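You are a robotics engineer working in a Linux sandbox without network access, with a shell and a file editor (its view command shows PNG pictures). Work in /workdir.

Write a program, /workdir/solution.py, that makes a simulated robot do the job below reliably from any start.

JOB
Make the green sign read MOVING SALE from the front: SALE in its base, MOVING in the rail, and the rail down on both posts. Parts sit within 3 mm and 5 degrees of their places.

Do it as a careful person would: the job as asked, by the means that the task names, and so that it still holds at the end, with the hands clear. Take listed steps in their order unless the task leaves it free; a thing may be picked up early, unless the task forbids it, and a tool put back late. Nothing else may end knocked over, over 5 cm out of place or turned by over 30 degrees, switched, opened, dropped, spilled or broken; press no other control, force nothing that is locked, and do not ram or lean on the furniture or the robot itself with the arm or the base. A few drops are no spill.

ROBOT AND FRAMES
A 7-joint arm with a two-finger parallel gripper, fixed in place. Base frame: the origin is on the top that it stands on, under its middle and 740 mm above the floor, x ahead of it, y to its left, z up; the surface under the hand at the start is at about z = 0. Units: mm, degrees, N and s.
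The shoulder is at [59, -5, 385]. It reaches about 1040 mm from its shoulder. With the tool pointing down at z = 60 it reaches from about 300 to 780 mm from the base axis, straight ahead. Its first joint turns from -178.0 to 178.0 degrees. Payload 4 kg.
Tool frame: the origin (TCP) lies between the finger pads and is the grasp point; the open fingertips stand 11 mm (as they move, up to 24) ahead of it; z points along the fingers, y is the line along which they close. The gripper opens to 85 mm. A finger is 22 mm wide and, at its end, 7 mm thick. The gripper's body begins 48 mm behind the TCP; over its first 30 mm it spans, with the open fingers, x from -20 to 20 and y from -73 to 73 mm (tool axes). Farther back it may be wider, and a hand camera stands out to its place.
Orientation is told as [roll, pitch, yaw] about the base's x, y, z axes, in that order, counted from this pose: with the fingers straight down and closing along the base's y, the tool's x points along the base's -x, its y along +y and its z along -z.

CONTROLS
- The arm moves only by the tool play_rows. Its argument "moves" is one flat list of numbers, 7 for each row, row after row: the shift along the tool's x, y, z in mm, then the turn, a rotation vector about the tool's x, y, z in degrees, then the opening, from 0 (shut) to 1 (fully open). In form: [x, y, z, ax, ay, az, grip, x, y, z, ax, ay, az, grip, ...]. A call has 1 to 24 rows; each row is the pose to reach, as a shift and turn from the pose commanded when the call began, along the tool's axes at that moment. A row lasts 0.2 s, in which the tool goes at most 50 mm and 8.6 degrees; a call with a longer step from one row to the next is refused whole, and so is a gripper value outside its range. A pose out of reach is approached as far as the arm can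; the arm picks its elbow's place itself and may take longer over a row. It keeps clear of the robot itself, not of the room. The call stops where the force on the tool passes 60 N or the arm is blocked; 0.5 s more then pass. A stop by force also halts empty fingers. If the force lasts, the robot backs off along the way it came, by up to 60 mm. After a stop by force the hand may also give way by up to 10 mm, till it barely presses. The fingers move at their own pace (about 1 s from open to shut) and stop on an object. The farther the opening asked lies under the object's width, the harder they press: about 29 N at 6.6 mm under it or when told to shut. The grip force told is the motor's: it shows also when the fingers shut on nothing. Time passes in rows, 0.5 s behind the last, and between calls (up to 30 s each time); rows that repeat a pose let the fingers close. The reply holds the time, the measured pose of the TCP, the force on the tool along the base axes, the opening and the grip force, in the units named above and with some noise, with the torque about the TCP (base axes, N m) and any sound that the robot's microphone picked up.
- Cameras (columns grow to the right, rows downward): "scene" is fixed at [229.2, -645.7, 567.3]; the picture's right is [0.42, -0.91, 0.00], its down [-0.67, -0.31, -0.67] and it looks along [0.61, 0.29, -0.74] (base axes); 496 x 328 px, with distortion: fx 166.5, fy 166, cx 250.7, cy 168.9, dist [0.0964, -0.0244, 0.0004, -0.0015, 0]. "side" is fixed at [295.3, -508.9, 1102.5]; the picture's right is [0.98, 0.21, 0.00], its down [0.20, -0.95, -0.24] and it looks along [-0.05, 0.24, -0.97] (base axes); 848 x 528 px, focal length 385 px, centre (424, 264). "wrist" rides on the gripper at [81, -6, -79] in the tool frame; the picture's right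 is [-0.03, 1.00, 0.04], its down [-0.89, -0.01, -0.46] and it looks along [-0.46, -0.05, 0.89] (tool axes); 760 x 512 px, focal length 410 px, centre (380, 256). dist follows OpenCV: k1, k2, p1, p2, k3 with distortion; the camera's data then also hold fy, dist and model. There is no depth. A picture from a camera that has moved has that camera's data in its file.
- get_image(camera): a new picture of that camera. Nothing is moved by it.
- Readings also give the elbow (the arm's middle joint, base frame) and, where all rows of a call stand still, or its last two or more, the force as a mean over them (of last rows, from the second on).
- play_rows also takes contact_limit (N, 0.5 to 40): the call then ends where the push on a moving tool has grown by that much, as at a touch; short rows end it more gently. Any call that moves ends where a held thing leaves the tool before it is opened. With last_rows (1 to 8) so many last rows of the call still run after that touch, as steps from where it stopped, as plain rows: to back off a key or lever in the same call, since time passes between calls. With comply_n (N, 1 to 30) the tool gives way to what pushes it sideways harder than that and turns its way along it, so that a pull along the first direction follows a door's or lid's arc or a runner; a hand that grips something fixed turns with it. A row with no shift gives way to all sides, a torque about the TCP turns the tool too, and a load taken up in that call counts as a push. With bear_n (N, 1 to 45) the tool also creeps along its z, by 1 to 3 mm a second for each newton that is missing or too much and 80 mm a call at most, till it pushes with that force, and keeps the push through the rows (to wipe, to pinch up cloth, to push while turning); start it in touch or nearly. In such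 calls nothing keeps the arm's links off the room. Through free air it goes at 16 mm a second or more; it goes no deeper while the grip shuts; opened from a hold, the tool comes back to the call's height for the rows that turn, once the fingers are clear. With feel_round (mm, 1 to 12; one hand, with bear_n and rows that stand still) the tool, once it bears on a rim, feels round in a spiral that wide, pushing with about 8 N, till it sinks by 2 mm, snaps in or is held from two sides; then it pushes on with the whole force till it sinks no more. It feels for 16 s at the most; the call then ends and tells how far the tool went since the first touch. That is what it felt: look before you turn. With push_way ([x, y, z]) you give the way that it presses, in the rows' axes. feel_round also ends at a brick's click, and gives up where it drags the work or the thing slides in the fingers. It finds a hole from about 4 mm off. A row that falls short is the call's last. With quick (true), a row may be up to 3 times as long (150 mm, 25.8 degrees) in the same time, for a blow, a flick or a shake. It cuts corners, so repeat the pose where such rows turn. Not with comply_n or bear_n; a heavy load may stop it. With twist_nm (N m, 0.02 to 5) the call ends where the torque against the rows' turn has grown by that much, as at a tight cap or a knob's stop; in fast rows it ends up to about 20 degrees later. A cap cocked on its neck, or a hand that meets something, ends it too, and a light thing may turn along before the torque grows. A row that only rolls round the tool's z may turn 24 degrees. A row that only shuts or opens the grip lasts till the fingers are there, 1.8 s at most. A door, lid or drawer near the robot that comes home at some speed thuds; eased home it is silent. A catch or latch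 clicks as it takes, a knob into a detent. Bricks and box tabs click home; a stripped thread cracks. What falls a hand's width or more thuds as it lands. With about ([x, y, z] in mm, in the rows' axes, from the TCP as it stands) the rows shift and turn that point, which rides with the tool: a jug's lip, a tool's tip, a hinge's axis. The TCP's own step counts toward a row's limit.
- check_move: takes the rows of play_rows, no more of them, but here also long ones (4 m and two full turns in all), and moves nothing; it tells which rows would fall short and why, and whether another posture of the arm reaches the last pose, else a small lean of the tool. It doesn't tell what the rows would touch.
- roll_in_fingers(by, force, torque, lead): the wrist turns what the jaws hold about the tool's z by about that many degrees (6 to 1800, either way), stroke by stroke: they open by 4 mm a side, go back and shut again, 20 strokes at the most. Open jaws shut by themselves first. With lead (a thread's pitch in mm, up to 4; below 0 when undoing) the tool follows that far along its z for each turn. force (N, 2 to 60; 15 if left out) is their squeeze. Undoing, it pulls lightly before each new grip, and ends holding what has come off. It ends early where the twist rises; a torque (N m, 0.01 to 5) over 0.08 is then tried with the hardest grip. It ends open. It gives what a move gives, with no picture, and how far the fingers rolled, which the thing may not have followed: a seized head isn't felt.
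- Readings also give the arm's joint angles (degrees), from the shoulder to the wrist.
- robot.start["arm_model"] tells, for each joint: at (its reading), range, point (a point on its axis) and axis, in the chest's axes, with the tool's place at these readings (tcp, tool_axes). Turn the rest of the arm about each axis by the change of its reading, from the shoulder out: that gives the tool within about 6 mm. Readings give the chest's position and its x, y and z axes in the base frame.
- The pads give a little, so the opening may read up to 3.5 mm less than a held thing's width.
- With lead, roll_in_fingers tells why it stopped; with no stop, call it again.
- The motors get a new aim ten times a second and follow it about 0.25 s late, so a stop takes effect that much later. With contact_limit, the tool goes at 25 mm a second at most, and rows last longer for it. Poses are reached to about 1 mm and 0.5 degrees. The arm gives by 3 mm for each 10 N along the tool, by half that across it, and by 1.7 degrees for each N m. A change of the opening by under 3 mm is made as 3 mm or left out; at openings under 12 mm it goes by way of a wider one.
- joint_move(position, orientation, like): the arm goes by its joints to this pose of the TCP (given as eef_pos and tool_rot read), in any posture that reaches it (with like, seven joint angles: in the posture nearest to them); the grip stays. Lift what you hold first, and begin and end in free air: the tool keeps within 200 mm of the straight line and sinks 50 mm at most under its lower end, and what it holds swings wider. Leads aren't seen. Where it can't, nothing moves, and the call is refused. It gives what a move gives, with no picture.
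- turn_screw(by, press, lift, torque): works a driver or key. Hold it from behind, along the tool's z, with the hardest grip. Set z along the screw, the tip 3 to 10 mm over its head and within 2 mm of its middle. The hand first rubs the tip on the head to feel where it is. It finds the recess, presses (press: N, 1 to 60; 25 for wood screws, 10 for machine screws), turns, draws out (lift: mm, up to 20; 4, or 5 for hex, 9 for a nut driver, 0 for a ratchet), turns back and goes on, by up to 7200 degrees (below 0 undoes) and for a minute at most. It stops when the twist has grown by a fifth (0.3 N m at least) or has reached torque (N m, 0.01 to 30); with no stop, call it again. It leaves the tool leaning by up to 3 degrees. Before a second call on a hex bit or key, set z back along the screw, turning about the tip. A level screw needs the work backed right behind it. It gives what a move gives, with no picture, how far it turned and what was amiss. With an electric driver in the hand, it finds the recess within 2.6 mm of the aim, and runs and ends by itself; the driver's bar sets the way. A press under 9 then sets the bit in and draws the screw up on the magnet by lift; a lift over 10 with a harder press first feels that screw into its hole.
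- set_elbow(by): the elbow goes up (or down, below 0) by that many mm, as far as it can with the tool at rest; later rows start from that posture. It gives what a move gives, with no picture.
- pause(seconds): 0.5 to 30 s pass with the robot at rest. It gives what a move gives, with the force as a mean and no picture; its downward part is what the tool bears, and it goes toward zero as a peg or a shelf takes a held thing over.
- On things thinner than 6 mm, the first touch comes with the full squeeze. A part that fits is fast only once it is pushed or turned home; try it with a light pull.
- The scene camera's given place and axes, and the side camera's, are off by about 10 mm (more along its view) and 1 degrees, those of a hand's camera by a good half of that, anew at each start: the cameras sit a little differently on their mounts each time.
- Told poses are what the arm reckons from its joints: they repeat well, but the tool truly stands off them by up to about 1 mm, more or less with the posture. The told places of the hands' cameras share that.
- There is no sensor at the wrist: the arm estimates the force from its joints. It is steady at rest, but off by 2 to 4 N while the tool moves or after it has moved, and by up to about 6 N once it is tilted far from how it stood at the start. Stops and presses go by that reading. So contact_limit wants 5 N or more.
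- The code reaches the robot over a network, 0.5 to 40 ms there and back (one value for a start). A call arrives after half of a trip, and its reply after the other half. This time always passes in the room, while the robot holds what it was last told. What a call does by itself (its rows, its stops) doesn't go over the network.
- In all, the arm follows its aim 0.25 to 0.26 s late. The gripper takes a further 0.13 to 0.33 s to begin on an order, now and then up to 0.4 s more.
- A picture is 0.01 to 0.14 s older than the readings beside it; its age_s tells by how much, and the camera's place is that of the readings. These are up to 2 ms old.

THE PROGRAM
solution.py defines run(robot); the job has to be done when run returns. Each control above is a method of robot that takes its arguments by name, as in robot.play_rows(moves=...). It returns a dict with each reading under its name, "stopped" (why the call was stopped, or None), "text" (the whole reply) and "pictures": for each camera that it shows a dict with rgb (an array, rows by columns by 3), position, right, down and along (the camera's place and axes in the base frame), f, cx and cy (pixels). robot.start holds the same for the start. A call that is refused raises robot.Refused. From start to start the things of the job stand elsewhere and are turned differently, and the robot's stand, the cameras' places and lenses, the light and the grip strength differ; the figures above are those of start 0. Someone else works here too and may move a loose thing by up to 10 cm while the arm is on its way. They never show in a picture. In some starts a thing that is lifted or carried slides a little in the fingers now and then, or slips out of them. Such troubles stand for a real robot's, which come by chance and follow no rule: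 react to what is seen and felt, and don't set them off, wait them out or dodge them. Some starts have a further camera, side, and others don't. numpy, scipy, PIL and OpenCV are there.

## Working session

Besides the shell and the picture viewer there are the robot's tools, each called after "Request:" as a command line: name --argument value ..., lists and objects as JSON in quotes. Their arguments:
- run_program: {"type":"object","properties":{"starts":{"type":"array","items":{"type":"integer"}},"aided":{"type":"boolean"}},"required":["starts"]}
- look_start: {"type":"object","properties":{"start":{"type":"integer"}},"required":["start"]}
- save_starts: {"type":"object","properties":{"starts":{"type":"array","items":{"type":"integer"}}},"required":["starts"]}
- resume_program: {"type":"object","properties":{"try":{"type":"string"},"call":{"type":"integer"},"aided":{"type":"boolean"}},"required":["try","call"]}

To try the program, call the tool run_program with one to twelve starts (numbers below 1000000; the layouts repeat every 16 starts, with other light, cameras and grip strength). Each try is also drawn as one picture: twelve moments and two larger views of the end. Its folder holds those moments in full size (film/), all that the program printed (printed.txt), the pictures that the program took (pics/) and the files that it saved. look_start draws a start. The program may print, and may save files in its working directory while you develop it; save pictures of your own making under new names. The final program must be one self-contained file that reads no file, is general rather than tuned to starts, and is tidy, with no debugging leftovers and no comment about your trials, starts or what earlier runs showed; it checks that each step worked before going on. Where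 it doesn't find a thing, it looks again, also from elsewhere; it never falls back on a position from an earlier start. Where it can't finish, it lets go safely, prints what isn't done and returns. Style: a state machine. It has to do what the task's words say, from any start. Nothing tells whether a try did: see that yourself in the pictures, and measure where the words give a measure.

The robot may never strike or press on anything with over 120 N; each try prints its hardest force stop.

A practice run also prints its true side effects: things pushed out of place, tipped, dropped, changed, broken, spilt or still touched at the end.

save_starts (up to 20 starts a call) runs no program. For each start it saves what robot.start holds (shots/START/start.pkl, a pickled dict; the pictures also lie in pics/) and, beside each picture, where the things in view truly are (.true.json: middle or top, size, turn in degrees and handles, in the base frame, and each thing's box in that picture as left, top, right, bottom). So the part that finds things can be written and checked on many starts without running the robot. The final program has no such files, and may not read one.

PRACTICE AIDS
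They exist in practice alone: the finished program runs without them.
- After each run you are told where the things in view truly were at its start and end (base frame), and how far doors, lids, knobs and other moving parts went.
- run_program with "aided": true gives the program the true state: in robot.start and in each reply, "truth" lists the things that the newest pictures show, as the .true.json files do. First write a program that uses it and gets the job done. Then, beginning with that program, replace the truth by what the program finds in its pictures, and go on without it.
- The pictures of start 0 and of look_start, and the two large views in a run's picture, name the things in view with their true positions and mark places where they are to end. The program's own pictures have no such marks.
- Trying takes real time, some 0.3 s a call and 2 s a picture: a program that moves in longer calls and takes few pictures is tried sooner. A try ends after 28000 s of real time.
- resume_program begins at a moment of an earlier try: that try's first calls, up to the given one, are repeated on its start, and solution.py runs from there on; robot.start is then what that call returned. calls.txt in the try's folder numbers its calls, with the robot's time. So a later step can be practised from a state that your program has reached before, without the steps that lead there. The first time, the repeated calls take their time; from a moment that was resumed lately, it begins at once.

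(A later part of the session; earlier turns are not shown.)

```bash
cd /workdir && cat runs/012_start3/notes.txt | head -200; ls runs; cat build.sh
```

```text
26 front 0.903 [np.float64(0.0), np.float64(0.5294117647058824)] 0.95 -1.752 [ 89.46  -7.42 -81.02] 408.7
32   confirm 132.0 0.95 [-0.02 -0.61  0.12] [-0.   -0.    0.08]
36   confirm 198.0 0.96 [-0.37  0.2   0.16] [-0.    0.    0.08]
40   confirm 198.0 0.95 [-0.05  0.76  0.07] [-0.    0.   -0.13]
44   confirm 132.0 1.00 [0.03 0.48 0.11] [-0.    0.   -0.17]
44 [('E', 0.97), ('V', 0.98), ('I', 1.0), ('S', 0.97), ('N', 0.94), ('M', 0.97), ('A', 0.97), ('G', 0.96), ('O', 0.98), ('L', 0.98)]
44   grasp cost 0.079 25
44 TILE S 82.8 [-73.33  44.43   0.   119.44 -18.03  16.2  -80.52] [ -3.09  43.05   0.   120.52  11.41  19.96  39.95] lean -5.0
49   confirm 198.0 1.00 [ 0.35 -0.17  0.01] [-0. -0.  0.]
54   load 0.78 [-0.16  0.62  0.01] [-0.02 -0.01  0.01] y -0.02 11.3
61   confirm 430.0 0.99 [-0.14  0.48  0.34] [ 0.    0.   -0.04]
61   load 0.97 [ 0.81  0.   -0.13] [ 0.    0.64 -0.02] y -0.02 11.3
63       >> stopped in row 7: the force on the tool changed by as much as was asked; the commanded pose now lies on the row's line, as far along as the tool got
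63   lower 0 0 [-0.1   0.04  8.68] [0.   1.63 1.2 ] True
65       >> stopped in row 11: the force on the tool changed by as much as was asked; the commanded pose now lies on the row's line, as far along as the tool got
65   lower 1.6 0 [ 0.89 -0.26 -0.33] [0.03 2.19 1.4 ] True
66   load 0.97 [ 1.21 -0.01 -0.13] [ 0.02 -0.71 -0.01] y -0.03 11.3
69   grasp cost 0.109 25
69 TILE A 121.7 [  -2.77   57.47    0.     79.04   -5.52   40.11 -130.5 ] [ -9.98  41.77   0.   126.26  16.27  15.23  41.82] lean -5.0
73   confirm 198.0 1.00 [ 0.64 -0.36  0.1 ] [ 0.   -0.    0.01]
78   load 0.75 [-0.33  0.83  0.01] [-0.03 -0.01  0.  ] y 0.19 11.3
84   confirm 430.0 0.93 [-0.13  0.06  0.23] [0.   0.   0.01]
84   load 0.92 [ 0.59 -0.03 -0.12] [0.01 0.71 0.01] y 0.16 11.3
86       >> stopped in row 7: the force on the tool changed by as much as was asked; the commanded pose now lies on the row's line, as far along as the tool got
86   lower 0 0 [0.65 0.35 7.83] [-0.  0.  2.] True
88       >> stopped in row 11: the force on the tool changed by as much as was asked; the commanded pose now lies on the row's line, as far along as the tool got
88   lower 1.6 0 [ 0.9  -0.34 -1.07] [-0.61  0.52  2.9 ] True
89   load 0.80 [ 1.41 -0.02 -0.13] [ 0.02 -0.82 -0.  ] y 0.17 11.3
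92   grasp cost 0.346 19
92 TILE L 166.4 [17.6  55.29  0.   85.81 -7.   29.69 26.15] [ -13.7    41.93    0.    128.66   32.09   16.67 -149.99] lean 10.0
96   confirm 132.0 0.99 [-0.13 -1.37  0.08] [ 0.   -0.   -0.09]
101   load 0.85 [ 0.22  0.1  -0.01] [ 0.07  0.02 -0.05] y -0.35 11.3
107   confirm 430.0 0.97 [ 0.02 -0.47  0.2 ] [ 0.   -0.    0.06]
107   load 0.87 [ 0.03 -0.02  0.97] [-0.    0.28 -0.02] y -0.33 11.3
109       >> stopped in row 11: the force on the tool changed by as much as was asked; the commanded pose now lies on the row's line, as far along as the tool got
109   lower 0 0 [ 0.05  0.1  -0.49] [0.59 0.54 0.7 ] True
110   load 0.84 [-0.07 -0.02  0.95] [-0.    0.45 -0.02] y -0.33 11.3
113   grasp cost 3.029 5
113 TILE E 199.6 [-118.03   47.78    0.    137.24  -71.3    22.96   11.32] [ -9.86  46.46   0.   126.16  46.29  29.57  12.69] lean -25.0
118   confirm 132.0 1.00 [ 0.51  0.16 -0.02] [ 0.   -0.   -0.07]
123   load 0.90 [1.38 0.8  0.04] [-0.08  0.   -0.05] y 0.14 11.3
130   confirm 430.0 0.87 [ 0.45  0.73 -0.05] [ 0.    0.   -0.04]
130   load 0.88 [-0.41 -0.03  0.41] [0.02 0.12 0.01] y 0.11 11.3
132       >> stopped in row 7: the force on the tool changed by as much as was asked; the commanded pose now lies on the row's line, as far along as the tool got
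132   lower 0 0 [ 1.1  -0.23  8.28] [1.73 2.11 0.1 ] True
134       >> stopped in row 7: the force on the tool changed by as much as was asked; the commanded pose now lies on the row's line, as far along as the tool got
134   lower 1.6 0 [1.72 0.02 8.17] [1.59 2.26 0.6 ] True
136       >> stopped in row 6: the force on the tool changed by as much as was asked; the commanded pose now lies on the row's line, as far along as the tool got
136   lower -1.6 0 [-2.82  0.13 10.76] [0.5  1.68 1.  ] True
138       >> stopped in row 7: the force on the tool changed by as much as was asked; the commanded pose now lies on the row's line, as far along as the tool got
138   lower 0 1.4 [0.82 0.91 9.09] [0.24 2.11 1.1 ] True
140       >> stopped in row 7: the force on the tool changed by as much as was asked; the commanded pose now lies on the row's line, as far along as the tool got
140   lower 0 -1.4 [ 1.16 -1.11  8.48] [2.88 2.63 2.5 ] True
142       >> stopped in row 7: the force on the tool changed by as much as was asked; the commanded pose now lies on the row's line, as far along as the tool got
142   lower 3.2 0 [1.77 0.05 7.96] [0.92 0.03 0.  ] True
144       >> stopped in row 6: the force on the tool changed by as much as was asked; the commanded pose now lies on the row's line, as far along as the tool got
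144   lower -3.2 0 [-3.11  0.35 10.76] [0.59 2.03 1.3 ] True
146       >> stopped in row 7: the force on the tool changed by as much as was asked; the commanded pose now lies on the row's line, as far along as the tool got
146   lower 1.6 1.4 [1.65 0.01 7.78] [0.93 1.66 0.5 ] True
148       >> stopped in row 6: the force on the tool changed by as much as was asked; the commanded pose now lies on the row's line, as far along as the tool got
148   lower -1.6 1.4 [-2.07  2.68 10.46] [0.53 2.24 0.5 ] True
150       >> stopped in row 11: the force on the tool changed by as much as was asked; the commanded pose now lies on the row's line, as far along as the tool got
150   lower 1.6 -1.4 [ 1.84 -0.91 -0.92] [1.96 2.46 1.  ] True
151   load 0.73 [ 1.78 -0.02 -0.11] [ 0.02  0.08 -0.  ] y 0.12 11.3
154   grasp cost 1.056 7
154 RAIL 259.7 [ 13.73  53.78   0.   126.72  25.72  19.55  -0.63] lean -20.0
158   confirm 420.0 0.93 [-0.12  0.7   0.05] [ 0.  -0.   0.1]
163   load 0.56 [-0.09  0.19  0.  ] [ 0.    0.04 -0.13] y 0.04 32.4
164   out -20.0 0.0
168   load 0.52 [ 0.1   0.07 -0.34] [-0.    0.04 -0.02] y 0.12 32.4
168   confirm 430.0 1.00 [-0.   -0.11  0.  ] [ 0. -0. -0.]
170       >> stopped in row 23: the force on the tool changed by as much as was asked; the commanded pose now lies on the row's line, as far along as the tool got
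170   lower 0 0 [ 0.46  0.   -0.59] [0.31 2.04 0.4 ] True
173   grasp cost 0.0 33
173 TILE M 287.3 [  -5.35   55.2     0.     84.73    0.     40.06 -132.04] [ -0.31  31.17   0.   114.94  -0.    33.89  47.99] lean -0.0
176   confirm 198.0 0.99 [-0.01 -0.11  0.14] [-0.   -0.    0.01]
181   load 0.94 [-0.47  0.96 -0.01] [-0.09 -0.02  0.03] y -0.19 11.3
187   confirm 420.0 0.99 [ 0.23 -0.08 -0.1 ] [-0.   -0.    0.05]
187   load 0.93 [ 0.17  0.01 -0.33] [ 0.01  0.72 -0.01] y -0.18 11.3
189       >> stopped in row 11: the force on the tool changed by as much as was asked; the commanded pose now lies on the row's line, as far along as the tool got
189   lower 0 0 [-0.18 -0.   -0.46] [1.13 1.43 1.9 ] True
190   load 0.98 [ 0.3   0.01 -0.34] [ 0.01  0.69 -0.02] y -0.18 11.3
193   grasp cost 0.0 22
193 TILE O 328.0 [17.19 54.21  0.   87.36  0.   38.43 20.66] [  -6.63   28.42    0.    121.16    0.     30.41 -125.64] lean -0.0
196   confirm 132.0 0.96 [ 0.32  0.3  -0.03] [0.   0.   0.16]
201   load 0.73 [-0.35 -0.28  0.02] [-0.04  0.01 -0.11] y -0.12 11.7
207   confirm 420.0 0.87 [-0.3  -0.85 -0.08] [ 0.   -0.   -0.13]
207   load 0.82 [-0.37 -0.04 -0.14] [ 0.01  0.16 -0.02] y -0.08 11.3
209       >> stopped in row 11: the force on the tool changed by as much as was asked; the commanded pose now lies on the row's line, as far along as the tool got
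209   lower 0 0 [-0.15 -0.25  0.02] [0.83 1.17 1.7 ] True
210   load 0.84 [-0.48 -0.05 -0.05] [ 0.02  0.23 -0.03] y -0.08 11.3
213   grasp cost 3.026 1
213 TILE V 359.9 [-64.11  42.81   0.   139.42  77.53   9.28 167.35] [-23.1   25.21   0.   130.55 -24.97  22.84  93.65] lean 10.0
216   confirm 132.0 1.00 [-0.1   0.04  0.12] [-0.   -0.    0.01]
221   load 0.98 [ 0.22  0.32 -0.01] [-0.12 -0.02  0.03] y -0.2 11.3
227   confirm 420.0 0.79 [-0.    0.62  0.  ] [-0.    0.    0.36]
227   load 0.93 [ 0.4   0.   -0.64] [ 0.02 -0.17 -0.  ] y -0.2 11.3
229       >> stopped in row 11: the force on the tool changed by as much as was asked; the commanded pose now lies on the row's line, as far along as the tool got
229   lower 0 0 [-0.08 -0.72 -0.54] [1.75 1.04 2.1 ] True
230   load 0.60 [ 0.33 -0.01 -0.86] [0.01 0.03 0.  ] y -0.21 11.3
233   grasp cost 0.128 30
233 TILE I 396.4 [-82.72  44.29   0.   120.06 -17.83  16.54 -71.31] [-18.08  25.51   0.   128.3    9.59  28.56  57.52] lean -5.0
237   confirm 198.0 0.97 [ 0.24 -0.04 -0.07] [-0. -0.  0.]
242   load 0.90 [1.05 0.45 0.02] [-0.18  0.    0.05] y 0.07 11.3
249   confirm 420.0 0.84 [-0.8   0.01 -0.05] [-0.   -0.   -0.11]
249   load 0.97 [-0.38 -0.02 -0.  ] [0.01 0.69 0.01] y 0.04 11.3
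251       >> stopped in row 7: the force on the tool changed by as much as was asked; the commanded pose now lies on the row's line, as far along as the tool got
251   lower 0 0 [1.05 0.43 8.91] [1.55 2.61 2.4 ] True
253       >> stopped in row 7: the force on the tool changed by as much as was asked; the commanded pose now lies on the row's line, as far along as the tool got
253   lower 1.6 0 [1.31 0.08 8.41] [-0.08  2.62  0.7 ] True
255       >> stopped in row 5: the force on the tool changed by as much as was asked; the commanded pose now lies on the row's line, as far along as the tool got
255   lower -1.6 0 [-1.98 -0.83 10.41] [0.43 2.95 1.4 ] True
257       >> stopped in row 6: the force on the tool changed by as much as was asked; the commanded pose now lies on the row's line, as far along as the tool got
257   lower 0 1.4 [0.32 1.39 9.31] [0.52 1.96 0.5 ] True
259       >> stopped in row 7: the force on the tool changed by as much as was asked; the commanded pose now lies on the row's line, as far along as the tool got
259   lower 0 -1.4 [ 0.71 -0.74  9.01] [-0.33  2.    0.7 ] True
261       >> stopped in row 11: the force on the tool changed by as much as was asked; the commanded pose now lies on the row's line, as far along as the tool got
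261   lower 3.2 0 [ 1.97  0.56 -0.89] [0.59 1.88 0.9 ] True
262   load 0.83 [ 0.79 -0.01 -0.23] [ 0.01 -0.95 -0.  ] y 0.05 11.3
265   grasp cost 0.272 34
265 TILE N 451.0 [-64.22  45.07   0.   116.8  -16.27  17.32 -91.44] [-27.18  24.19   0.   131.38  11.02  26.14  65.06] lean -5.0
268   confirm 198.0 1.00 [ 0.51  0.05 -0.15] [-0.   -0.   -0.11]
273   load 0.84 [0.37 0.71 0.  ] [ 0.2  -0.   -0.09] y 0.04 11.3
279   confirm 420.0 0.85 [-0.15 -0.03 -0.03] [0.   0.   0.11]
279   load 0.82 [-0.17 -0.01  0.02] [0.01 0.75 0.  ] y 0.02 11.3
281       >> stopped in row 7: the force on the tool changed by as much as was asked; the commanded pose now lies on the row's line, as far along as the tool got
281   lower 0 0 [ 1.47 -0.03  8.34] [2.83 2.69 1.1 ] True
283       >> stopped in row 6: the force on the tool changed by as much as was asked; the commanded pose now lies on the row's line, as far along as the tool got
283   lower 1.6 0 [0.86 0.2  8.92] [1.51 1.9  1.1 ] True
285       >> stopped in row 5: the force on the tool changed by as much as was asked; the commanded pose now lies on the row's line, as far along as the tool got
285   lower -1.6 0 [-2.81  0.29 10.63] [-0.67  2.09  1.1 ] True
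287       >> stopped in row 6: the force on the tool changed by as much as was asked; the commanded pose now lies on the row's line, as far along as the tool got
287   lower 0 1.4 [1.07 0.71 8.74] [1.09 1.93 1.5 ] True
289       >> stopped in row 5: the force on the tool changed by as much as was asked; the commanded pose now lies on the row's line, as far along as the tool got
289   lower 0 -1.4 [-0.89 -1.04 10.63] [1.06 2.71 2.  ] True
291       >> stopped in row 7: the force on the tool changed by as much as was asked; the commanded pose now lies on the row's line, as far along as the tool got
291   lower 3.2 0 [ 2.46 -0.04  8.23] [0.58 2.94 1.4 ] True
293       >> stopped in row 5: the force on the tool changed by as much as was asked; the commanded pose now lies on the row's line, as far along as the tool got
293   lower -3.2 0 [-2.27  0.27 10.53] [0.07 2.76 1.4 ] True
295       >> stopped in row 11: the force on the tool changed by as much as was asked; the commanded pose now lies on the row's line, as far along as the tool got
295   lower 1.6 1.4 [ 1.42  0.35 -0.77] [0.2  1.12 2.7 ] True
296   load 0.72 [ 0.2  -0.    0.27] [ 0.  -0.7 -0. ] y 0.03 11.3
299   grasp cost 0.35 24
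299 TILE G 510.0 [   3.03   64.78    0.     60.06    0.     55.15 -140.4 ] [-42.67  23.24   0.   133.06  -0.    23.7   90.64] lean -0.0
302   confirm 198.0 1.00 [-0.13  0.45 -0.04] [-0. -0.  0.]
307   load 0.97 [ 0.29  0.33 -0.  ] [-0.19 -0.02  0.03] y 0.03 11.3
313   confirm 420.0 0.67 [ 0.   -0.15 -0.03] [0.   0.   0.07]
313   load 0.92 [ 0.27 -0.02 -0.34] [0.   0.66 0.01] y 0.01 11.3
315       >> stopped in row 7: the force on the tool changed by as much as was asked; the commanded pose now lies on the row's line, as far along as the tool got
315   lower 0 0 [ 0.72 -0.19  8.63] [1.25 2.2  1.2 ] True
317       >> stopped in row 11: the force on the tool changed by as much as was asked; the commanded pose now lies on the row's line, as far along as the tool got
317   lower 1.6 0 [ 1.02  0.08 -0.57] [0.71 1.31 1.7 ] True
318   load 0.77 [ 0.58 -0.01 -0.04] [ 0.01 -0.68  0.  ] y 0.03 11.3
002_start1
003_start0
004_start0
005_start1
006_start1
007_start1
008_start10
008_start11
008_start14
008_start6
008_start7
011_start10
011_start13
011_start9
012_start3
#!/bin/bash
cd /workdir
if [ "$1" = final ]; then cat src/*.py | grep -v '#dbg' | python3 -c "import sys,re; sys.stdout.write(re.sub(r'\n{4,}','\n\n\n',sys.stdin.read()))" > solution.py; else cat src/*.py $1 dev/rec.py > solution.py; fi
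python3 -m py_compile solution.py; rm -rf __pycache__; wc -l solution.py
```

```bash
cd /workdir && cat src/a_head.py src/b_arm.py src/c_shapes.py
```

```text
"""Assemble the green sign so that it reads MOVING SALE from the front."""
import itertools

import cv2
import numpy as np
from scipy.optimize import linear_sum_assignment
from scipy.spatial.transform import Rotation

# ---------------------------------------------------------------- poses
# A pose is a 4 x 4 matrix, in mm.

X, Y, Z = np.eye(3)


def shift(x=0.0, y=0.0, z=0.0):
    pose = np.eye(4)
    pose[:3, 3] = x, y, z
    return pose


def turn(rotvec):
    """The pose that turns by a rotation vector in degrees."""
    pose = np.eye(4)
    pose[:3, :3] = cv2.Rodrigues(np.radians(np.asarray(rotvec, float)))[0]
    return pose


def turn_of(pose):
    return Rotation.from_matrix(pose[:3, :3]).as_rotvec(degrees=True)


def inv(pose):
    return np.linalg.inv(pose)


def apply(pose, points):
    return np.asarray(points, float) @ pose[:3, :3].T + pose[:3, 3]


def flat_pose(x, y, z, yaw):
    return shift(x, y, z) @ turn(Z * yaw)


def heading(vector):
    return np.degrees(np.arctan2(vector[1], vector[0]))


def wrap(angle):
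    return (angle + 180.0) % 360.0 - 180.0


def norm(vectors):
    return np.linalg.norm(vectors, axis=-1)


def unit(vectors):
    return vectors / np.maximum(norm(vectors), 1e-9)[..., None]


def angle_between(a, b):
    return np.degrees(np.arccos(np.clip(unit(a) @ unit(b), -1.0, 1.0)))


def difference(a, b):
    """How far two poses lie apart, in mm and in degrees."""
    return norm(a[:3, 3] - b[:3, 3]), norm(turn_of(inv(a) @ b))


def grid(*axes):
    return np.array(list(itertools.product(*axes)), float)


DOWN = turn(Y * 180.0)
HALF_TURN = turn(Z * 180.0)


class Trouble(Exception):
    """A step did not go as it should."""


# ---------------------------------------------------------------- the arm

FULL_GAP = 85.0


class Arm:
    """Moves the tool to poses of the base frame and keeps the newest readings."""

    def __init__(self, robot):
        self.robot = robot
        self.reading = robot.start
        self.aim = self.pose
        self.opening = FULL_GAP
        model = robot.start["arm_model"]
        base, shoulder, elbow, wrist = np.array(model["point"])[[0, 1, 3, 5]]
        self.shoulder = np.array([base[0], base[1], shoulder[2]]) + robot.start["chest position"]
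        self.upper, self.fore, self.hand = norm(np.array([elbow - shoulder, wrist - elbow, model["tcp"] - wrist]))

    @property
    def pose(self):
        pose = shift(*self.reading["eef_pos"])
        pose[:3, :3] = Rotation.from_euler("xyz", self.reading["tool_rot"], degrees=True).as_matrix()
        return pose @ DOWN

    @property
    def gap(self):
        return self.reading["finger_gap"]

    @property
    def force(self):
        return np.array(self.reading["force"])

    def polar(self, pose):
        """A tool pose as bearing and radius of the wrist, height of the tool, two leans and a spin."""
        wrist = pose[:3, 3] - self.hand * pose[:3, 2] - self.shoulder
        bearing = heading(wrist)
        local = turn(-Z * bearing) @ pose
        lean = unit(np.cross(-Z, local[:3, 2])) * angle_between(-Z, local[:3, 2])
        spin = heading((turn(-lean) @ local)[:3, 0])
        return np.array([bearing, norm(wrist[:2]), pose[2, 3], lean[0], lean[1], spin])

    def from_polar(self, polar):
        """The tool pose for such values, drawn in to where the arm reaches."""
        bearing, radius, height, lean_x, lean_y, spin = polar
        pose = turn(Z * bearing) @ turn([lean_x, lean_y, 0.0]) @ turn(Z * (spin + 180.0)) @ DOWN
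        rise = height - self.hand * pose[2, 2] - self.shoulder[2]
        radius = min(radius, np.sqrt((self.upper + self.fore - 6.0) ** 2 - rise ** 2))
        pose[:3, 3] = self.shoulder + apply(turn(Z * bearing), X * radius) + self.hand * pose[:3, 2]
        pose[2, 3] = height
        return pose

    def joints(self, pose):
        """The joint angles for a pose with the elbow straight up, or None beyond the arm's length."""
        wrist = pose[:3, 3] - self.hand * pose[:3, 2] - self.shoulder
        span = norm(wrist)
        if not self.upper - self.fore < span < self.upper + self.fore:
            return None
        elbow = np.arccos((span ** 2 - self.upper ** 2 - self.fore ** 2) / (2.0 * self.upper * self.fore))
        lift = np.arccos(wrist[2] / span) - np.arcsin(self.fore * np.sin(elbow) / span)
        bearing, lift, elbow = heading(wrist), np.degrees(lift), np.degrees(elbow)
        rest = turn(-Y * (lift + elbow)) @ turn(-Z * bearing) @ pose @ HALF_TURN
        bend = angle_between(rest[:3, 2], Z)
        return np.array([bearing, lift, 0.0, elbow, -heading(rest[:, 2]), bend, -heading([-rest[2, 0], rest[2, 1]])])

    def strain(self, pose):
        """Zero for a pose well within the joints' ranges, more near their ends, infinite beyond."""
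        joints = self.joints(pose)
        if joints is None:
            return np.inf
        bearing, _, _, elbow, roll, bend, spin = np.abs(joints)
        if bearing > 125.0 or not 15.0 < elbow < 140.0 or bend > 112.0 or spin > 174.0 or roll > 110.0:
            return np.inf
        excess = [(35.0 - elbow) / 15.0, (elbow - 125.0) / 10.0, (18.0 - bend) / 10.0, (spin - 150.0) / 20.0]
        return float(np.sum(np.maximum(excess, 0.0) ** 2))

    def play(self, poses, opening=None, **options):
        """Play one row for each pose. False if the arm was stopped on the way."""
        self.opening = self.opening if opening is None else opening
        for first in range(0, len(poses), 24):
            batch = poses[first:first + 24]
            steps = [inv(self.aim) @ pose for pose in batch]
            rows = [[*step[:3, 3], *turn_of(step), self.opening / FULL_GAP] for step in steps]
            self.reading = self.robot.play_rows(moves=np.ravel(rows).tolist(), **options)
            self.aim = batch[-1]
            if self.reading["stopped"] or difference(self.aim, self.pose)[0] > 12.0:
                self.aim = self.pose
                return False
        return True

    def line(self, goal, step=40.0, settle=0, **options):
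        """Go straight to a pose, by at most `step` mm a row."""
        way = inv(self.aim) @ goal
        spin = turn_of(way)
        count = int(max(norm(way[:3, 3]) / step, norm(spin) / min(8.0, step))) + 1
        poses = [self.aim @ shift(*way[:3, 3] * part) @ turn(spin * part) for part in np.arange(1, count + 1) / count]
        return self.play(poses + [goal] * settle, **options)

    def swing(self, goal):
        """Go round the first joint to a pose, with the elbow up. False if the arm was stopped on the way."""
        start, end = self.polar(self.aim), self.polar(goal)
        count = int(abs(end[0] - start[0]) / 60.0) + 1
        for part in np.arange(1, count + 1) / count:
            pose = self.from_polar(start + (end - start) * part)
            angles = Rotation.from_matrix((pose @ DOWN)[:3, :3]).as_euler("xyz", degrees=True)
            self.reading = self.robot.joint_move(position=pose[:3, 3].tolist(), orientation=angles.tolist(),
                                                 like=self.joints(pose).tolist())
            self.aim = pose
            if self.reading["stopped"]:
                self.aim = self.pose
                return False
        return True

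    def set_fingers(self, opening):
        return self.play([self.aim] * 3, opening)


# ---------------------------------------------------------------- shapes
# Sizes at scale 1; all parts share one scale, which is measured. A part's origin is the middle of its
# underside, a tile's the middle of its shoulder. x runs along the part and the front faces -y.

BASE_SIZE = (430.0, 100.0, 30.0)
RAIL_SIZE = (420.0, 34.0, 22.0)
TILE_SIZE = (50.0, 12.0, 62.0)
TENON_SIZE = (32.0, 12.0, 12.0)
RACK_CELL = (66.0, 56.0, 22.0)
SLOT_PITCH, SLOT_LENGTH, SLOT_WIDTH = 56.0, 33.6, 14.2
POST_X, POST_RADIUS, POST_SHOULDER, PIN_RADIUS, PIN_TOP = 190.0, 14.0, 104.0, 6.0, 139.0


class Shape:
    """Boxes that hide what lies behind them, and points along the edges that a camera can find."""

    def __init__(self, paint=None, size=None, slots=()):
        self.paint, self.size, self.slots = paint, size, slots
        self.boxes = np.zeros((0, 2, 3))
        self.edges = np.zeros(0, [("point", float, 3), ("along", float, 3), ("face", float, 3), ("flank", float, 3),
                                  ("depth", float), ("contrast", float), ("sharp", bool), ("outline", bool)])

    def add_edge(self, start, end, face, flank, spacing, depth=0.0, contrast=0.0, sharp=True, outline=False):
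        """An edge between two faces, given by their normals. `contrast` is +1 if it gets lighter towards the flank."""
        start, end = np.array(start, float), np.array(end, float)
        count = max(3, int(norm(end - start) / spacing))
        rows = [(start + (end - start) * part, unit(end - start), face, flank, depth, contrast, sharp, outline)
                for part in np.arange(1, count + 1) / (count + 1)]
        self.edges = np.append(self.edges, np.array(rows, self.edges.dtype))

    def add_box(self, size, x=0.0, y=0.0, z=0.0, spacing=None, standing=True):
        """A box with the middle of its underside at x, y, z. Of a standing box only the top edges are sharp."""
        half = np.array(size) / 2.0
        middle = np.array([x, y, z + half[2]])
        self.boxes = np.append(self.boxes, [[middle - half, middle + half]], axis=0)
        if spacing is None:
            return
        for face, flank in itertools.combinations([Z, X, -X, Y, -Y, -Z], 2):
            if face @ flank == 0:
                centre, reach = middle + (face + flank) * half, np.cross(face, flank) * half
                self.add_edge(centre - reach, centre + reach, face, flank, spacing, depth=abs(flank @ size),
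                              sharp=face[2] > 0 or not standing, outline=True)

    def add_mouths(self):
        half = np.array([SLOT_LENGTH, SLOT_WIDTH, 0.0]) / 2.0
        for x, inward in itertools.product(self.slots, [X, -X, Y, -Y]):
            centre, reach = [x, 0.0, self.size[2]] - inward * half, np.cross(Z, inward) * half
            self.add_edge(centre - reach, centre + reach, Z, inward, 4.0, contrast=-1.0)


def slot_row(count, pitch):
    return (np.arange(count) - (count - 1) / 2.0) * pitch


def base_shape():
    shape = Shape("green", BASE_SIZE, slot_row(4, SLOT_PITCH))
    shape.add_box(BASE_SIZE, spacing=7.0)
    shape.add_mouths()
    for x in (-POST_X, POST_X):
        shape.add_box((2 * POST_RADIUS, 2 * POST_RADIUS, POST_SHOULDER), x)
        shape.add_box((2 * PIN_RADIUS, 2 * PIN_RADIUS, PIN_TOP), x)
    return shape


def rail_shape():
    shape = Shape("green", RAIL_SIZE, slot_row(6, SLOT_PITCH))
    shape.add_box(RAIL_SIZE, spacing=6.0)
    shape.add_mouths()
    return shape


def rack_shape(count):
    shape = Shape("wood", (count * RACK_CELL[0], *RACK_CELL[1:]), slot_row(count, RACK_CELL[0]))
    shape.add_box(shape.size, spacing=5.0)
    return shape


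def tile_shape():
    shape = Shape("ivory", TILE_SIZE)
    shape.add_box(TILE_SIZE, spacing=2.0, standing=False)
    shape.add_box(TENON_SIZE, z=-TENON_SIZE[2])
    return shape


def fingertip(gap):
    """How far the fingertips stand ahead of the TCP."""
    return np.interp(gap, [0.0, 12.0, 25.0, 35.0, 50.0, 65.0, 85.0], [24.3, 24.2, 23.5, 22.6, 20.4, 17.1, 11.0])


def finger_shape(gap):
    """The two finger pads, in the tool frame."""
    shape, tip, length = Shape(), fingertip(gap), 37.4
    for side in (-1.0, 1.0):
        inner, seam, outer = side * (gap / 2.0 + np.array([0.1, 1.6, 6.7]))
        out = side * Y
        shape.add_edge((-11, inner, tip - 30), (-11, inner, tip - 4), -out, -X, 1.5, contrast=1.0)
        shape.add_edge((-7, inner, tip), (7, inner, tip), -out, Z, 1.5, contrast=1.0)
        shape.add_edge((11, seam, tip), (11, outer, tip), X, Z, 1.0, contrast=1.0)
        shape.add_edge((11, seam, tip - length), (11, outer, tip - length), X, -Z, 1.0, contrast=-1.0)
        shape.add_edge((11, seam, tip - length), (11, seam, tip - 2), X, -out, 2.0, contrast=-1.0)
        shape.add_edge((11, outer, tip - length), (11, outer, tip - 14), X, out, 2.0, contrast=-1.0)
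    return shape


def hand_boxes(gap):
    """Boxes round the pads, the fingers, the gripper's body, the hand camera and the wrist, in the tool frame."""
    half, tip = gap / 2.0, fingertip(gap)
    one_side = [[(-11, half, tip - 38), (11, half + 8, tip)],
                [(-9, half + 7, tip - 38), (9, half + 17, tip - 8)],
                [(-14, half + 1, tip - 56), (14, half + 27, tip - 36)],
                [(-20, half + 3, -85), (20, min(75, half + 52), tip - 52)]]
    other_side = [[(low[0], -high[1], low[2]), (high[0], -low[1], high[2])] for low, high in one_side]
    body = [[(-20, -40, -80), (20, 40, -48)], [(-42, -66, -150), (42, 66, -78)],
            [(-100, -48, -330), (48, 48, -150)], [(40, -28, -130), (112, 28, -66)]]
    return np.array(one_side + other_side + body, float)


class Body:
    """A shape at a pose. A holder lists the tile in each of its slots."""

    def __init__(self, shape, pose, scale=1.0):
        self.shape, self.pose, self.scale = shape, pose, scale
        self.tiles = [None] * len(shape.slots)

    def seat(self, slot):
        """The pose of a tile that stands in a slot and faces the front."""
        return self.pose @ shift(self.shape.slots[slot] * self.scale, 0.0, self.shape.size[2] * self.scale)

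    def boxes(self):
        """The boxes of the body and of its tiles, in its own frame."""
        width, thick, height = TILE_SIZE
        tiles = [[(x - width / 2, -thick / 2 - 1, self.shape.size[2]), (x + width / 2, thick / 2 + 1, self.shape.size[2] + height)]
                 for x, tile in zip(self.shape.slots, self.tiles) if tile]
        return np.concatenate([self.shape.boxes, np.reshape(tiles, (-1, 2, 3))]) * self.scale


def hidden(eye, points, pose, boxes):
    """Which points lie behind any of the boxes, seen from the eye."""
    back = inv(pose)
    eye = apply(back, eye)
    rays = apply(back, points) - eye
    rays = np.where(np.abs(rays) < 1e-9, 1e-9, rays)
    cuts = (boxes[None] - eye) / rays[:, None, None, :]
    enter, leave = cuts.min(axis=2).max(axis=2), cuts.max(axis=2).min(axis=2)
    return ((enter < leave) & (enter > 0.0) & (enter < 1.0 - 0.8 / norm(rays)[:, None])).any(axis=1)


def placed_boxes(solids):
    """Middles, axes and half sizes of the boxes in a list of (pose, boxes)."""
    middles = np.concatenate([apply(pose, boxes.mean(axis=1)) for pose, boxes in solids])
    axes = np.concatenate([np.repeat(pose[None, :3, :3], len(boxes), axis=0) for pose, boxes in solids])
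    halves = np.concatenate([(boxes[:, 1] - boxes[:, 0]) / 2.0 for _, boxes in solids])
    return middles, axes.transpose(0, 2, 1), halves


def clearance(solids, others):
    """A lower bound of the distance between two lists of (pose, boxes); negative if they overlap."""
    (middle_a, axes_a, half_a), (middle_b, axes_b, half_b) = placed_boxes(solids), placed_boxes(others)
    a, b = np.indices((len(middle_a), len(middle_b))).reshape(2, -1)
    crossed = np.cross(axes_a[a][:, :, None], axes_b[b][:, None]).reshape(-1, 9, 3)
    ways = unit(np.concatenate([axes_a[a], axes_b[b], crossed + 1e-6], axis=1))
    apart = np.abs(ways @ (middle_b[b] - middle_a[a])[:, :, None])
    for axes, half in ((axes_a[a], half_a[a]), (axes_b[b], half_b[b])):
        apart -= np.abs(ways @ axes.transpose(0, 2, 1)) @ half[:, :, None]
    return apart.max(axis=1).min()
```

```bash
cd /workdir && cat src/d_vision.py; grep -v '^ *"[ .#]*",\?$' src/e_letters.py | head -150
```

```text
# ---------------------------------------------------------------- seeing

def camera_pose(picture):
    pose = shift(*picture["position"])
    axes = np.column_stack([picture["right"], picture["down"], picture["along"]])
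    pose[:3, :3] = Rotation.from_matrix(axes).as_matrix()
    return pose


def sample(image, pixels):
    """The image's values at pixel places of any array shape."""
    flat = pixels.reshape(len(pixels), -1, 2).astype(np.float32)
    values = cv2.remap(image, flat, None, cv2.INTER_LINEAR, borderMode=cv2.BORDER_REPLICATE)
    return values.reshape(pixels.shape[:-1] + image.shape[2:])


def ramp(values, low, high):
    return np.clip((values - low) / (high - low), 0.0, 1.0)


class Eye:
    """The wrist camera: where it truly sits on the hand, and its colour cast."""

    def __init__(self, arm):
        self.arm = arm
        self.told_mount = inv(arm.pose) @ camera_pose(arm.robot.start["pictures"]["wrist"])
        self.mount = self.told_mount
        self.white = np.ones(3, np.float32)

    def look(self):
        return View(self, self.arm.robot.get_image(camera="wrist")["pictures"]["wrist"], self.arm.gap)


class View:
    """One picture of the wrist camera."""

    def __init__(self, eye, picture, gap):
        self.eye, self.gap = eye, gap
        self.tool = camera_pose(picture) @ inv(eye.told_mount)
        self.focal, self.centre = picture["f"], np.array([picture["cx"], picture["cy"]]) - 0.5
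        self.image = cv2.GaussianBlur(np.asarray(picture["rgb"], np.float32), (0, 0), 0.7)
        self.limits = np.array(self.image.shape[1::-1])
        self.masks = {}

    @property
    def pose(self):
        return self.tool @ self.eye.mount

    def project(self, points):
        local = apply(inv(self.pose), points)
        return self.centre + self.focal * local[..., :2] / np.maximum(local[..., 2:], 1.0)

    def rays(self, pixels):
        flat = (np.asarray(pixels, float) - self.centre) / self.focal
        return np.concatenate([flat, np.ones_like(flat[..., :1])], axis=-1) @ self.pose[:3, :3].T

    def shows(self, points, bodies=(), margin=3.0):
        """Which points are in the picture and not behind the hand, grown by `margin`, or one of the bodies."""
        pixels, eye = self.project(points), self.pose[:3, 3]
        seen = ((pixels > 4.0) & (pixels < self.limits - 5.0)).all(axis=1)
        solids = [(body.pose, body.boxes()) for body in bodies]
        if margin is not None:
            solids.append((self.tool, hand_boxes(self.gap)[:8] + np.array([[-margin], [margin]])))
        for pose, boxes in solids:
            seen[seen] = ~hidden(eye, points[seen], pose, boxes)
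        return seen

    def mask(self, paint):
        """How well each pixel matches a paint, from 0 to 1."""
        if not self.masks:
            red, green, blue = np.moveaxis(np.log(self.image / self.eye.white + 4.0), 2, 0)
            self.masks = {"green": ramp(green - 0.8 * red - 0.2 * blue, 0.07, 0.19),
                          "wood": ramp(red - blue, 0.18, 0.36) * ramp(red - green, 0.04, 0.14),
                          "red": ramp(red - green, 0.15, 0.7)}
        return self.masks[paint]


class Trace:
    """The edge points of one body that a view shows, and where the picture has them."""

    def __init__(self, view, body, others, outline, margin=3.0):
        self.view, self.body = view, body
        edges = body.shape.edges
        points = edges["point"] * body.scale
        sight = unit(apply(inv(body.pose), view.pose[:3, 3]) - points)
        face, flank = (sight * edges["face"]).sum(axis=1), (sight * edges["flank"]).sum(axis=1)
        pixels = self.pixels_of(points)
        along = unit(self.pixels_of(points + edges["along"]) - pixels)
        normal = along[:, ::-1] * [1.0, -1.0]
        outward = edges["flank"] + edges["face"] if outline else np.cross(edges["face"], np.cross(edges["flank"], edges["face"]))
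        normal *= np.sign(((self.pixels_of(points + outward) - pixels) * normal).sum(axis=1))[:, None]
        if outline:
            keep = edges["outline"] & ((face > 0) != (flank > 0))
        else:
            foot = self.pixels_of(points - edges["face"] * edges["depth"][:, None])
            width = np.abs(((foot - pixels) * normal).sum(axis=1))
            keep = edges["sharp"] & (face > 0.05) & ~((flank > 0) & (width > 0.5) & (width < 4.0))
        keep[keep] = view.shows(apply(body.pose, (points + 2.0 * edges["face"])[keep]), {body, *others}, margin)
        self.edges, self.pixels, self.along, self.normal = edges[keep], pixels[keep], along[keep], normal[keep]
        self.found = self.pixels
        self.valid = np.zeros(len(self.pixels), bool)

    def pixels_of(self, points):
        return self.view.project(apply(self.body.pose, points))

    def profiles(self, image, reach):
        across, beside = np.arange(-reach, reach + 1.0), np.array([-1.5, 0.0, 1.5])
        pixels = (self.pixels[:, None, None] + self.normal[:, None, None] * across[:, None, None]
                  + self.along[:, None, None] * beside[:, None])
        return sample(image, pixels).mean(axis=2)

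    def take_peaks(self, strength, least):
        reach = strength.shape[1] // 2
        left, middle, right = strength[:, :-2], strength[:, 1:-1], strength[:, 2:]
        offsets = np.arange(1.0 - reach, reach)
        peaks = middle * (middle >= left) * (middle > right) * (middle > least)
        best = np.arange(len(peaks)), np.argmax(peaks * np.exp(-(offsets / reach) ** 2), axis=1)
        bend = np.minimum(left[best] + right[best] - 2.0 * middle[best], -1e-6)
        offset = offsets[best[1]] + np.clip(0.5 * (left[best] - right[best]) / bend, -0.5, 0.5)
        self.found, self.valid = self.pixels + self.normal * offset[:, None], peaks[best] > 0

    def find_outline(self, reach):
        """Look for the end of the body's paint within `reach` pixels."""
        if len(self.pixels):
            paint = self.profiles(self.view.mask(self.body.shape.paint), reach + 3)
            self.take_peaks((paint[:, :-4] + paint[:, 1:-3] - paint[:, 3:-1] - paint[:, 4:]) / 2.0, 0.4)
        return self

    def find_edges(self, reach):
        """Look for a step in brightness or colour within `reach` pixels."""
        if len(self.pixels):
            colours = self.profiles(self.view.image, reach + 2)
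            steps = (colours[:, 2:] - colours[:, :-2]) / 2.0
            contrast = self.edges["contrast"][:, None]
            self.take_peaks(np.where(contrast == 0, norm(steps) / np.sqrt(3.0), steps.mean(axis=2) * contrast), 2.0)
        return self

    def errors(self):
        pixels = self.pixels_of(self.edges["point"] * self.body.scale)
        return ((pixels - self.found) * self.normal).sum(axis=1)[self.valid]


def adjust(place, values, spreads, traces, tolerance):
    """Robust least squares: the values, each near zero by its spread, with which `place` best fits the traces."""
    spreads = np.asarray(spreads, float)

    def errors(trial):
        place(trial)
        return np.concatenate([trace.errors() for trace in traces])

    now = errors(values)
    slopes = np.column_stack([(errors(values + 0.01 * step) - now) / 0.01 for step in np.eye(len(values))])
    change = np.zeros(len(values))
    for loosen in (4.0, 2.0, 1.0, 1.0, 1.0):
        weights = 0.3 / (1.0 + ((now + slopes @ change) / (tolerance * loosen)) ** 2) ** 2
        weighted = slopes.T * weights
        change = -np.linalg.solve(weighted @ slopes + np.diag(spreads ** -2), weighted @ now + values / spreads ** 2)
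    place(values + change)
    return values + change


def agreement(traces, tolerance):
    """The share of the edge points in view that were found where they belong."""
    good = sum(np.count_nonzero(np.abs(trace.errors()) < tolerance) for trace in traces)
    return good / max(sum(len(trace.pixels) for trace in traces), 30)


def nudged(pose, values):
    return pose @ shift(*values[:3]) @ turn(values[3:6])


def find_fingers(views):
    """Shift the camera's mount till the open fingers' edges lie where the pictures have them."""
    view = views[0]
    light = np.log(np.max([each.image.mean(axis=2) for each in views], axis=0) + 10.0)
    for step, span in ((1.8, 27.0), (0.4, 2.4)):
        trace = Trace(view, Body(finger_shape(view.gap), view.tool), (), False, None)
        local = apply(inv(view.eye.mount), trace.edges["point"])
        offsets = grid(*[np.arange(-span, span + 0.1, step)] * 3)
        moved = (local - offsets[:, None]).astype(np.float32)
        pixels = view.centre + view.focal * moved[..., :2] / moved[..., 2:]
        smooth, across = cv2.GaussianBlur(light, (0, 0), 2.0 * step), trace.normal * 3.0 * step
        score = (sample(smooth, pixels + across) - sample(smooth, pixels - across)) @ trace.edges["contrast"]
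        view.eye.mount = view.eye.mount @ shift(*offsets[np.argmax(score)])


def find_white(views):
    """Take the colour cast from the lighter half of what the views show, which is mostly the table."""
    colours = np.concatenate([view.image[::6, ::6].reshape(-1, 3) for view in views])
    colours = colours[colours.max(axis=1) < 250.0]
    white = np.median(colours[colours.sum(axis=1) > np.median(colours.sum(axis=1))], axis=0)
    views[0].eye.white = white / white.mean()


class PaintMap:
    """Where the views show one paint, as a map of a level plane."""

    CELL = 4.0
    XS, YS = np.arange(-350.0, 1100.0, CELL), np.arange(-1000.0, 1000.0, CELL)

    def __init__(self, views, paint, height):
        self.points = grid(self.XS, self.YS, [height])
        total, count = np.zeros((2, len(self.points)), np.float32)
        for view in views:
            seen = view.shows(self.points)
            pixels = view.project(self.points).reshape(len(self.XS), -1, 2)
            total += seen * sample(view.mask(paint), pixels).ravel()
            count += seen
        self.evidence = (total + 0.03) / (count + 0.1)

    def best_rectangle(self, length, width):
        """Score, x, y and yaw of the best place for a painted rectangle with bare surroundings."""
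        cells = int((length / 2.0 + 30.0) / self.CELL)
        offsets = grid(*[np.arange(-cells, cells + 1) * self.CELL] * 2, [0.0])
        evidence, found = self.evidence.reshape(len(self.XS), -1), []
        for yaw in np.arange(0.0, 180.0, 3.0):
            outside = (np.abs(apply(turn(-Z * yaw), offsets)[:, :2]) - [length / 2.0, width / 2.0]).max(axis=1)
            inside, ring = outside < 2.0, (outside > 12.0) & (outside < 24.0)
            kernel = inside / inside.sum() - ring / ring.sum()
            scores = cv2.filter2D(evidence, -1, kernel.reshape(2 * cells + 1, -1)).ravel()
            found.append((scores.max(), *self.points[scores.argmax(), :2], yaw))
        return max(found)

    def erase(self, body, margin):
        half = np.array(body.shape.size[:2]) * body.scale / 2.0 + margin
        self.evidence[(np.abs(apply(inv(body.pose), self.points)[:, :2]) < half).all(axis=1)] = 0.0


def fit(body, views, others, spreads, outline=(), edges=(4, 3, 2), margin=3.0):
    """Move a body to where the views show it, and tell how well it then agrees with them.

    `spreads` say how far it may shift and turn along its own axes; `outline` and `edges` are the
    reaches in pixels of the coarse rounds, by its paint, and of the fine ones.
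    """
    start, values = body.pose, np.zeros(6)

    def place(trial):
        body.pose = nudged(start, trial)

    for reach in outline:
        traces = [Trace(view, body, others, True, margin).find_outline(reach) for view in views]
        values = adjust(place, values, spreads, traces, reach / 3.0)
    for reach in edges:
        traces = [Trace(view, body, others, False, margin).find_edges(reach) for view in views]
        values = adjust(place, values, spreads, traces, reach / 3.0)
    return agreement(traces, 1.3)


def calibrate(views, bodies, others):
    """Fit the camera's mount, the parts' scale, the table's height and the bodies' places together."""
    eye, starts, scale = views[0].eye, [body.pose for body in bodies], bodies[0].scale
    so_far = inv(eye.told_mount) @ eye.mount
    values = np.concatenate([so_far[:3, 3], turn_of(so_far), np.zeros(2 + 3 * len(bodies))])
    spreads = [6.0] * 3 + [0.6] * 3 + [5.0, 8.0] + [15.0, 15.0, 4.0] * len(bodies)
    pads = finger_shape(FULL_GAP)

    def place(trial):
        eye.mount = nudged(eye.told_mount, trial)
        for body, start, (x, y, yaw) in zip(bodies, starts, trial[8:].reshape(-1, 3)):
            body.scale, body.pose = scale + trial[6] / 100.0, start @ flat_pose(x, y, trial[7], yaw)

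    for reach, outline in ((24, True), (14, True), (8, True), (5, True), (4, False), (3, False), (2, False)):
        traces = [Trace(view, body, others, outline) for view in views for body in bodies]
        traces = [trace.find_outline(reach) if outline else trace.find_edges(reach) for trace in traces]
        fingers = [Trace(view, Body(pads, view.tool), (), False, None).find_edges(min(reach, 4)) for view in views]
        values = adjust(place, values, spreads, traces + fingers, reach / 3.0)
    return min(agreement(traces, 1.3), agreement(fingers, 1.3))


def face_patch(view, pose, xs, zs, others):
    """Pixel places of a grid on the x-z plane of a pose, and which of them are in sight."""
    points = apply(pose, grid(zs, [0.0], xs)[:, ::-1])
    seen = view.shows(points - 1.5 * pose[:3, 1], others) & (unit(view.pose[:3, 3] - points) @ pose[:3, 1] < -0.15)
    return view.project(points).reshape(len(zs), -1, 2), seen.reshape(len(zs), -1)


# ---------------------------------------------------------------- letters

BASE_WORD, RAIL_WORD = "SALE", "MOVING"
LETTERS = BASE_WORD + RAIL_WORD
TYPEFACE = {
    RAIL_WORD: """
        ............. ............. ............. .....+++..... ............. .............
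        ............. ............. +##.......##+ .....###..... ..++......++. .....+++.....
        .+++.....+++. ...+#####+... .##+.....+##. .....###..... .+###....+##. ..+######+...
        .###....+###. ..####+####.. .###.....###. .....###..... .+###+...+##. .+###+++###..
        .###+...####. .+##.....##+. .+##.....##+. .....###..... .+####...+##. .###.....##..
        .####...#+##. .##+.....+##. ..##+...+##.. .....###..... .+#+##+..+##. .##..........
        .##+#..+#+##. +##.......##. ..###...###.. .....###..... .+#++##..+##. .##..........
        .##.#+.##.##. +##.......##. ..+##...##+.. .....###..... .+#+.##+.+##. .##....+++++.
        .##.##.#+.##. +##.......##. ...##+.+##... .....###..... .+#+..##.+##. .##....#####.
        .##.+#+#..##. .##......+##. ...+##.+##... .....###..... .+#+..+##+##. .##+.....+##.
        .##.+###..##. .##+.....##+. ...+##.##+... .....###..... .+#+...##+##. .+##.....+##.
        .##..##+..##. .+##+..+###.. ....##+##.... .....###..... .+#+...+####. ..+##++++##+.
        .#+..+#...#+. ..+######+... ....+###+.... .....###..... .+#+....####. ...+######+..
        ............. ....++++..... .....###..... .....###..... .+#+.....##+. .............
        ............. ............. ......+...... .....+#+..... ............. .............""",
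    BASE_WORD: """
        ............. ............. ..++......... .............
        ...+#####+... .....+++..... .+##+........ .+##########.
        ..#########.. ....+###+.... .+##+........ .##########+.
        .###....+##+. ....####+.... .+##+........ .###.........
        .###.....+... ....##.##.... .+##+........ .###.........
        .###+........ ...+#+.##+... .+##+........ .###.........
        .+####++..... ...##+.+##... .+##+........ .###+++++++..
        ..+#######+.. ..+##...##... .+##+........ .##########..
        .....++####+. ..+##...##+.. .+##+........ .###+++++++..
        .........###. ..#########.. .+##+........ .###.........
        .........+##. .+##+++++##.. .+##+........ .###.........
        .##+.....+##. .###.....##+. .+##+........ .###.........
        .###+++++##+. .##+.....+##. .+##+........ .###++++####.
        ..+#######+.. .##.......##. .+##########. .###########.
        ....+++++.... ............. .+##########. .++++++......""",
}


def face_ink(view, pose, scale, others):
    """The red on the front face of a tile at a pose, in 1 mm cells, and which cells are in sight."""
    face = pose @ shift(y=-TILE_SIZE[1] / 2.0 * scale)
    pixels, seen = face_patch(view, face, np.arange(-24.0, 25.0) * scale, np.arange(58.0, 3.0, -1.0) * scale, others)
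    return sample(view.mask("red"), pixels), seen


def glyph(letter):
    """A letter's ink in 1 mm cells; a character of TYPEFACE stands for 3 x 3 mm."""
    word = next(word for word in TYPEFACE if letter in word)
    rows = TYPEFACE[word].split()[word.index(letter)::len(word)]
    cells = np.array([[".+#".index(mark) / 2.0 for mark in row] for row in rows], np.float32)
    return cv2.resize(np.pad(cells, 1), None, fx=3, fy=3)


def likeness(ink):
    """The correlation of a face's ink with each of LETTERS."""
    ink = cv2.GaussianBlur(np.pad(ink.astype(np.float32), 3), (0, 0), 1.0)
    return np.array([cv2.matchTemplate(ink, glyph(letter), cv2.TM_CCOEFF_NORMED).max() for letter in LETTERS])


def printed_share(view, pose, scale, others):
    """How much of the front face of a sign base at a pose is covered by light print."""
    face = pose @ shift(y=-BASE_SIZE[1] / 2.0 * scale)
    pixels, seen = face_patch(view, face, np.arange(-90.0, 91.0) * scale, np.arange(7.0, 24.0) * scale, others)
    light = sample(view.image, pixels).mean(axis=2)[seen]
    return np.mean(light > 1.5 * np.percentile(light, 25)) if len(light) > 600 else np.nan
```

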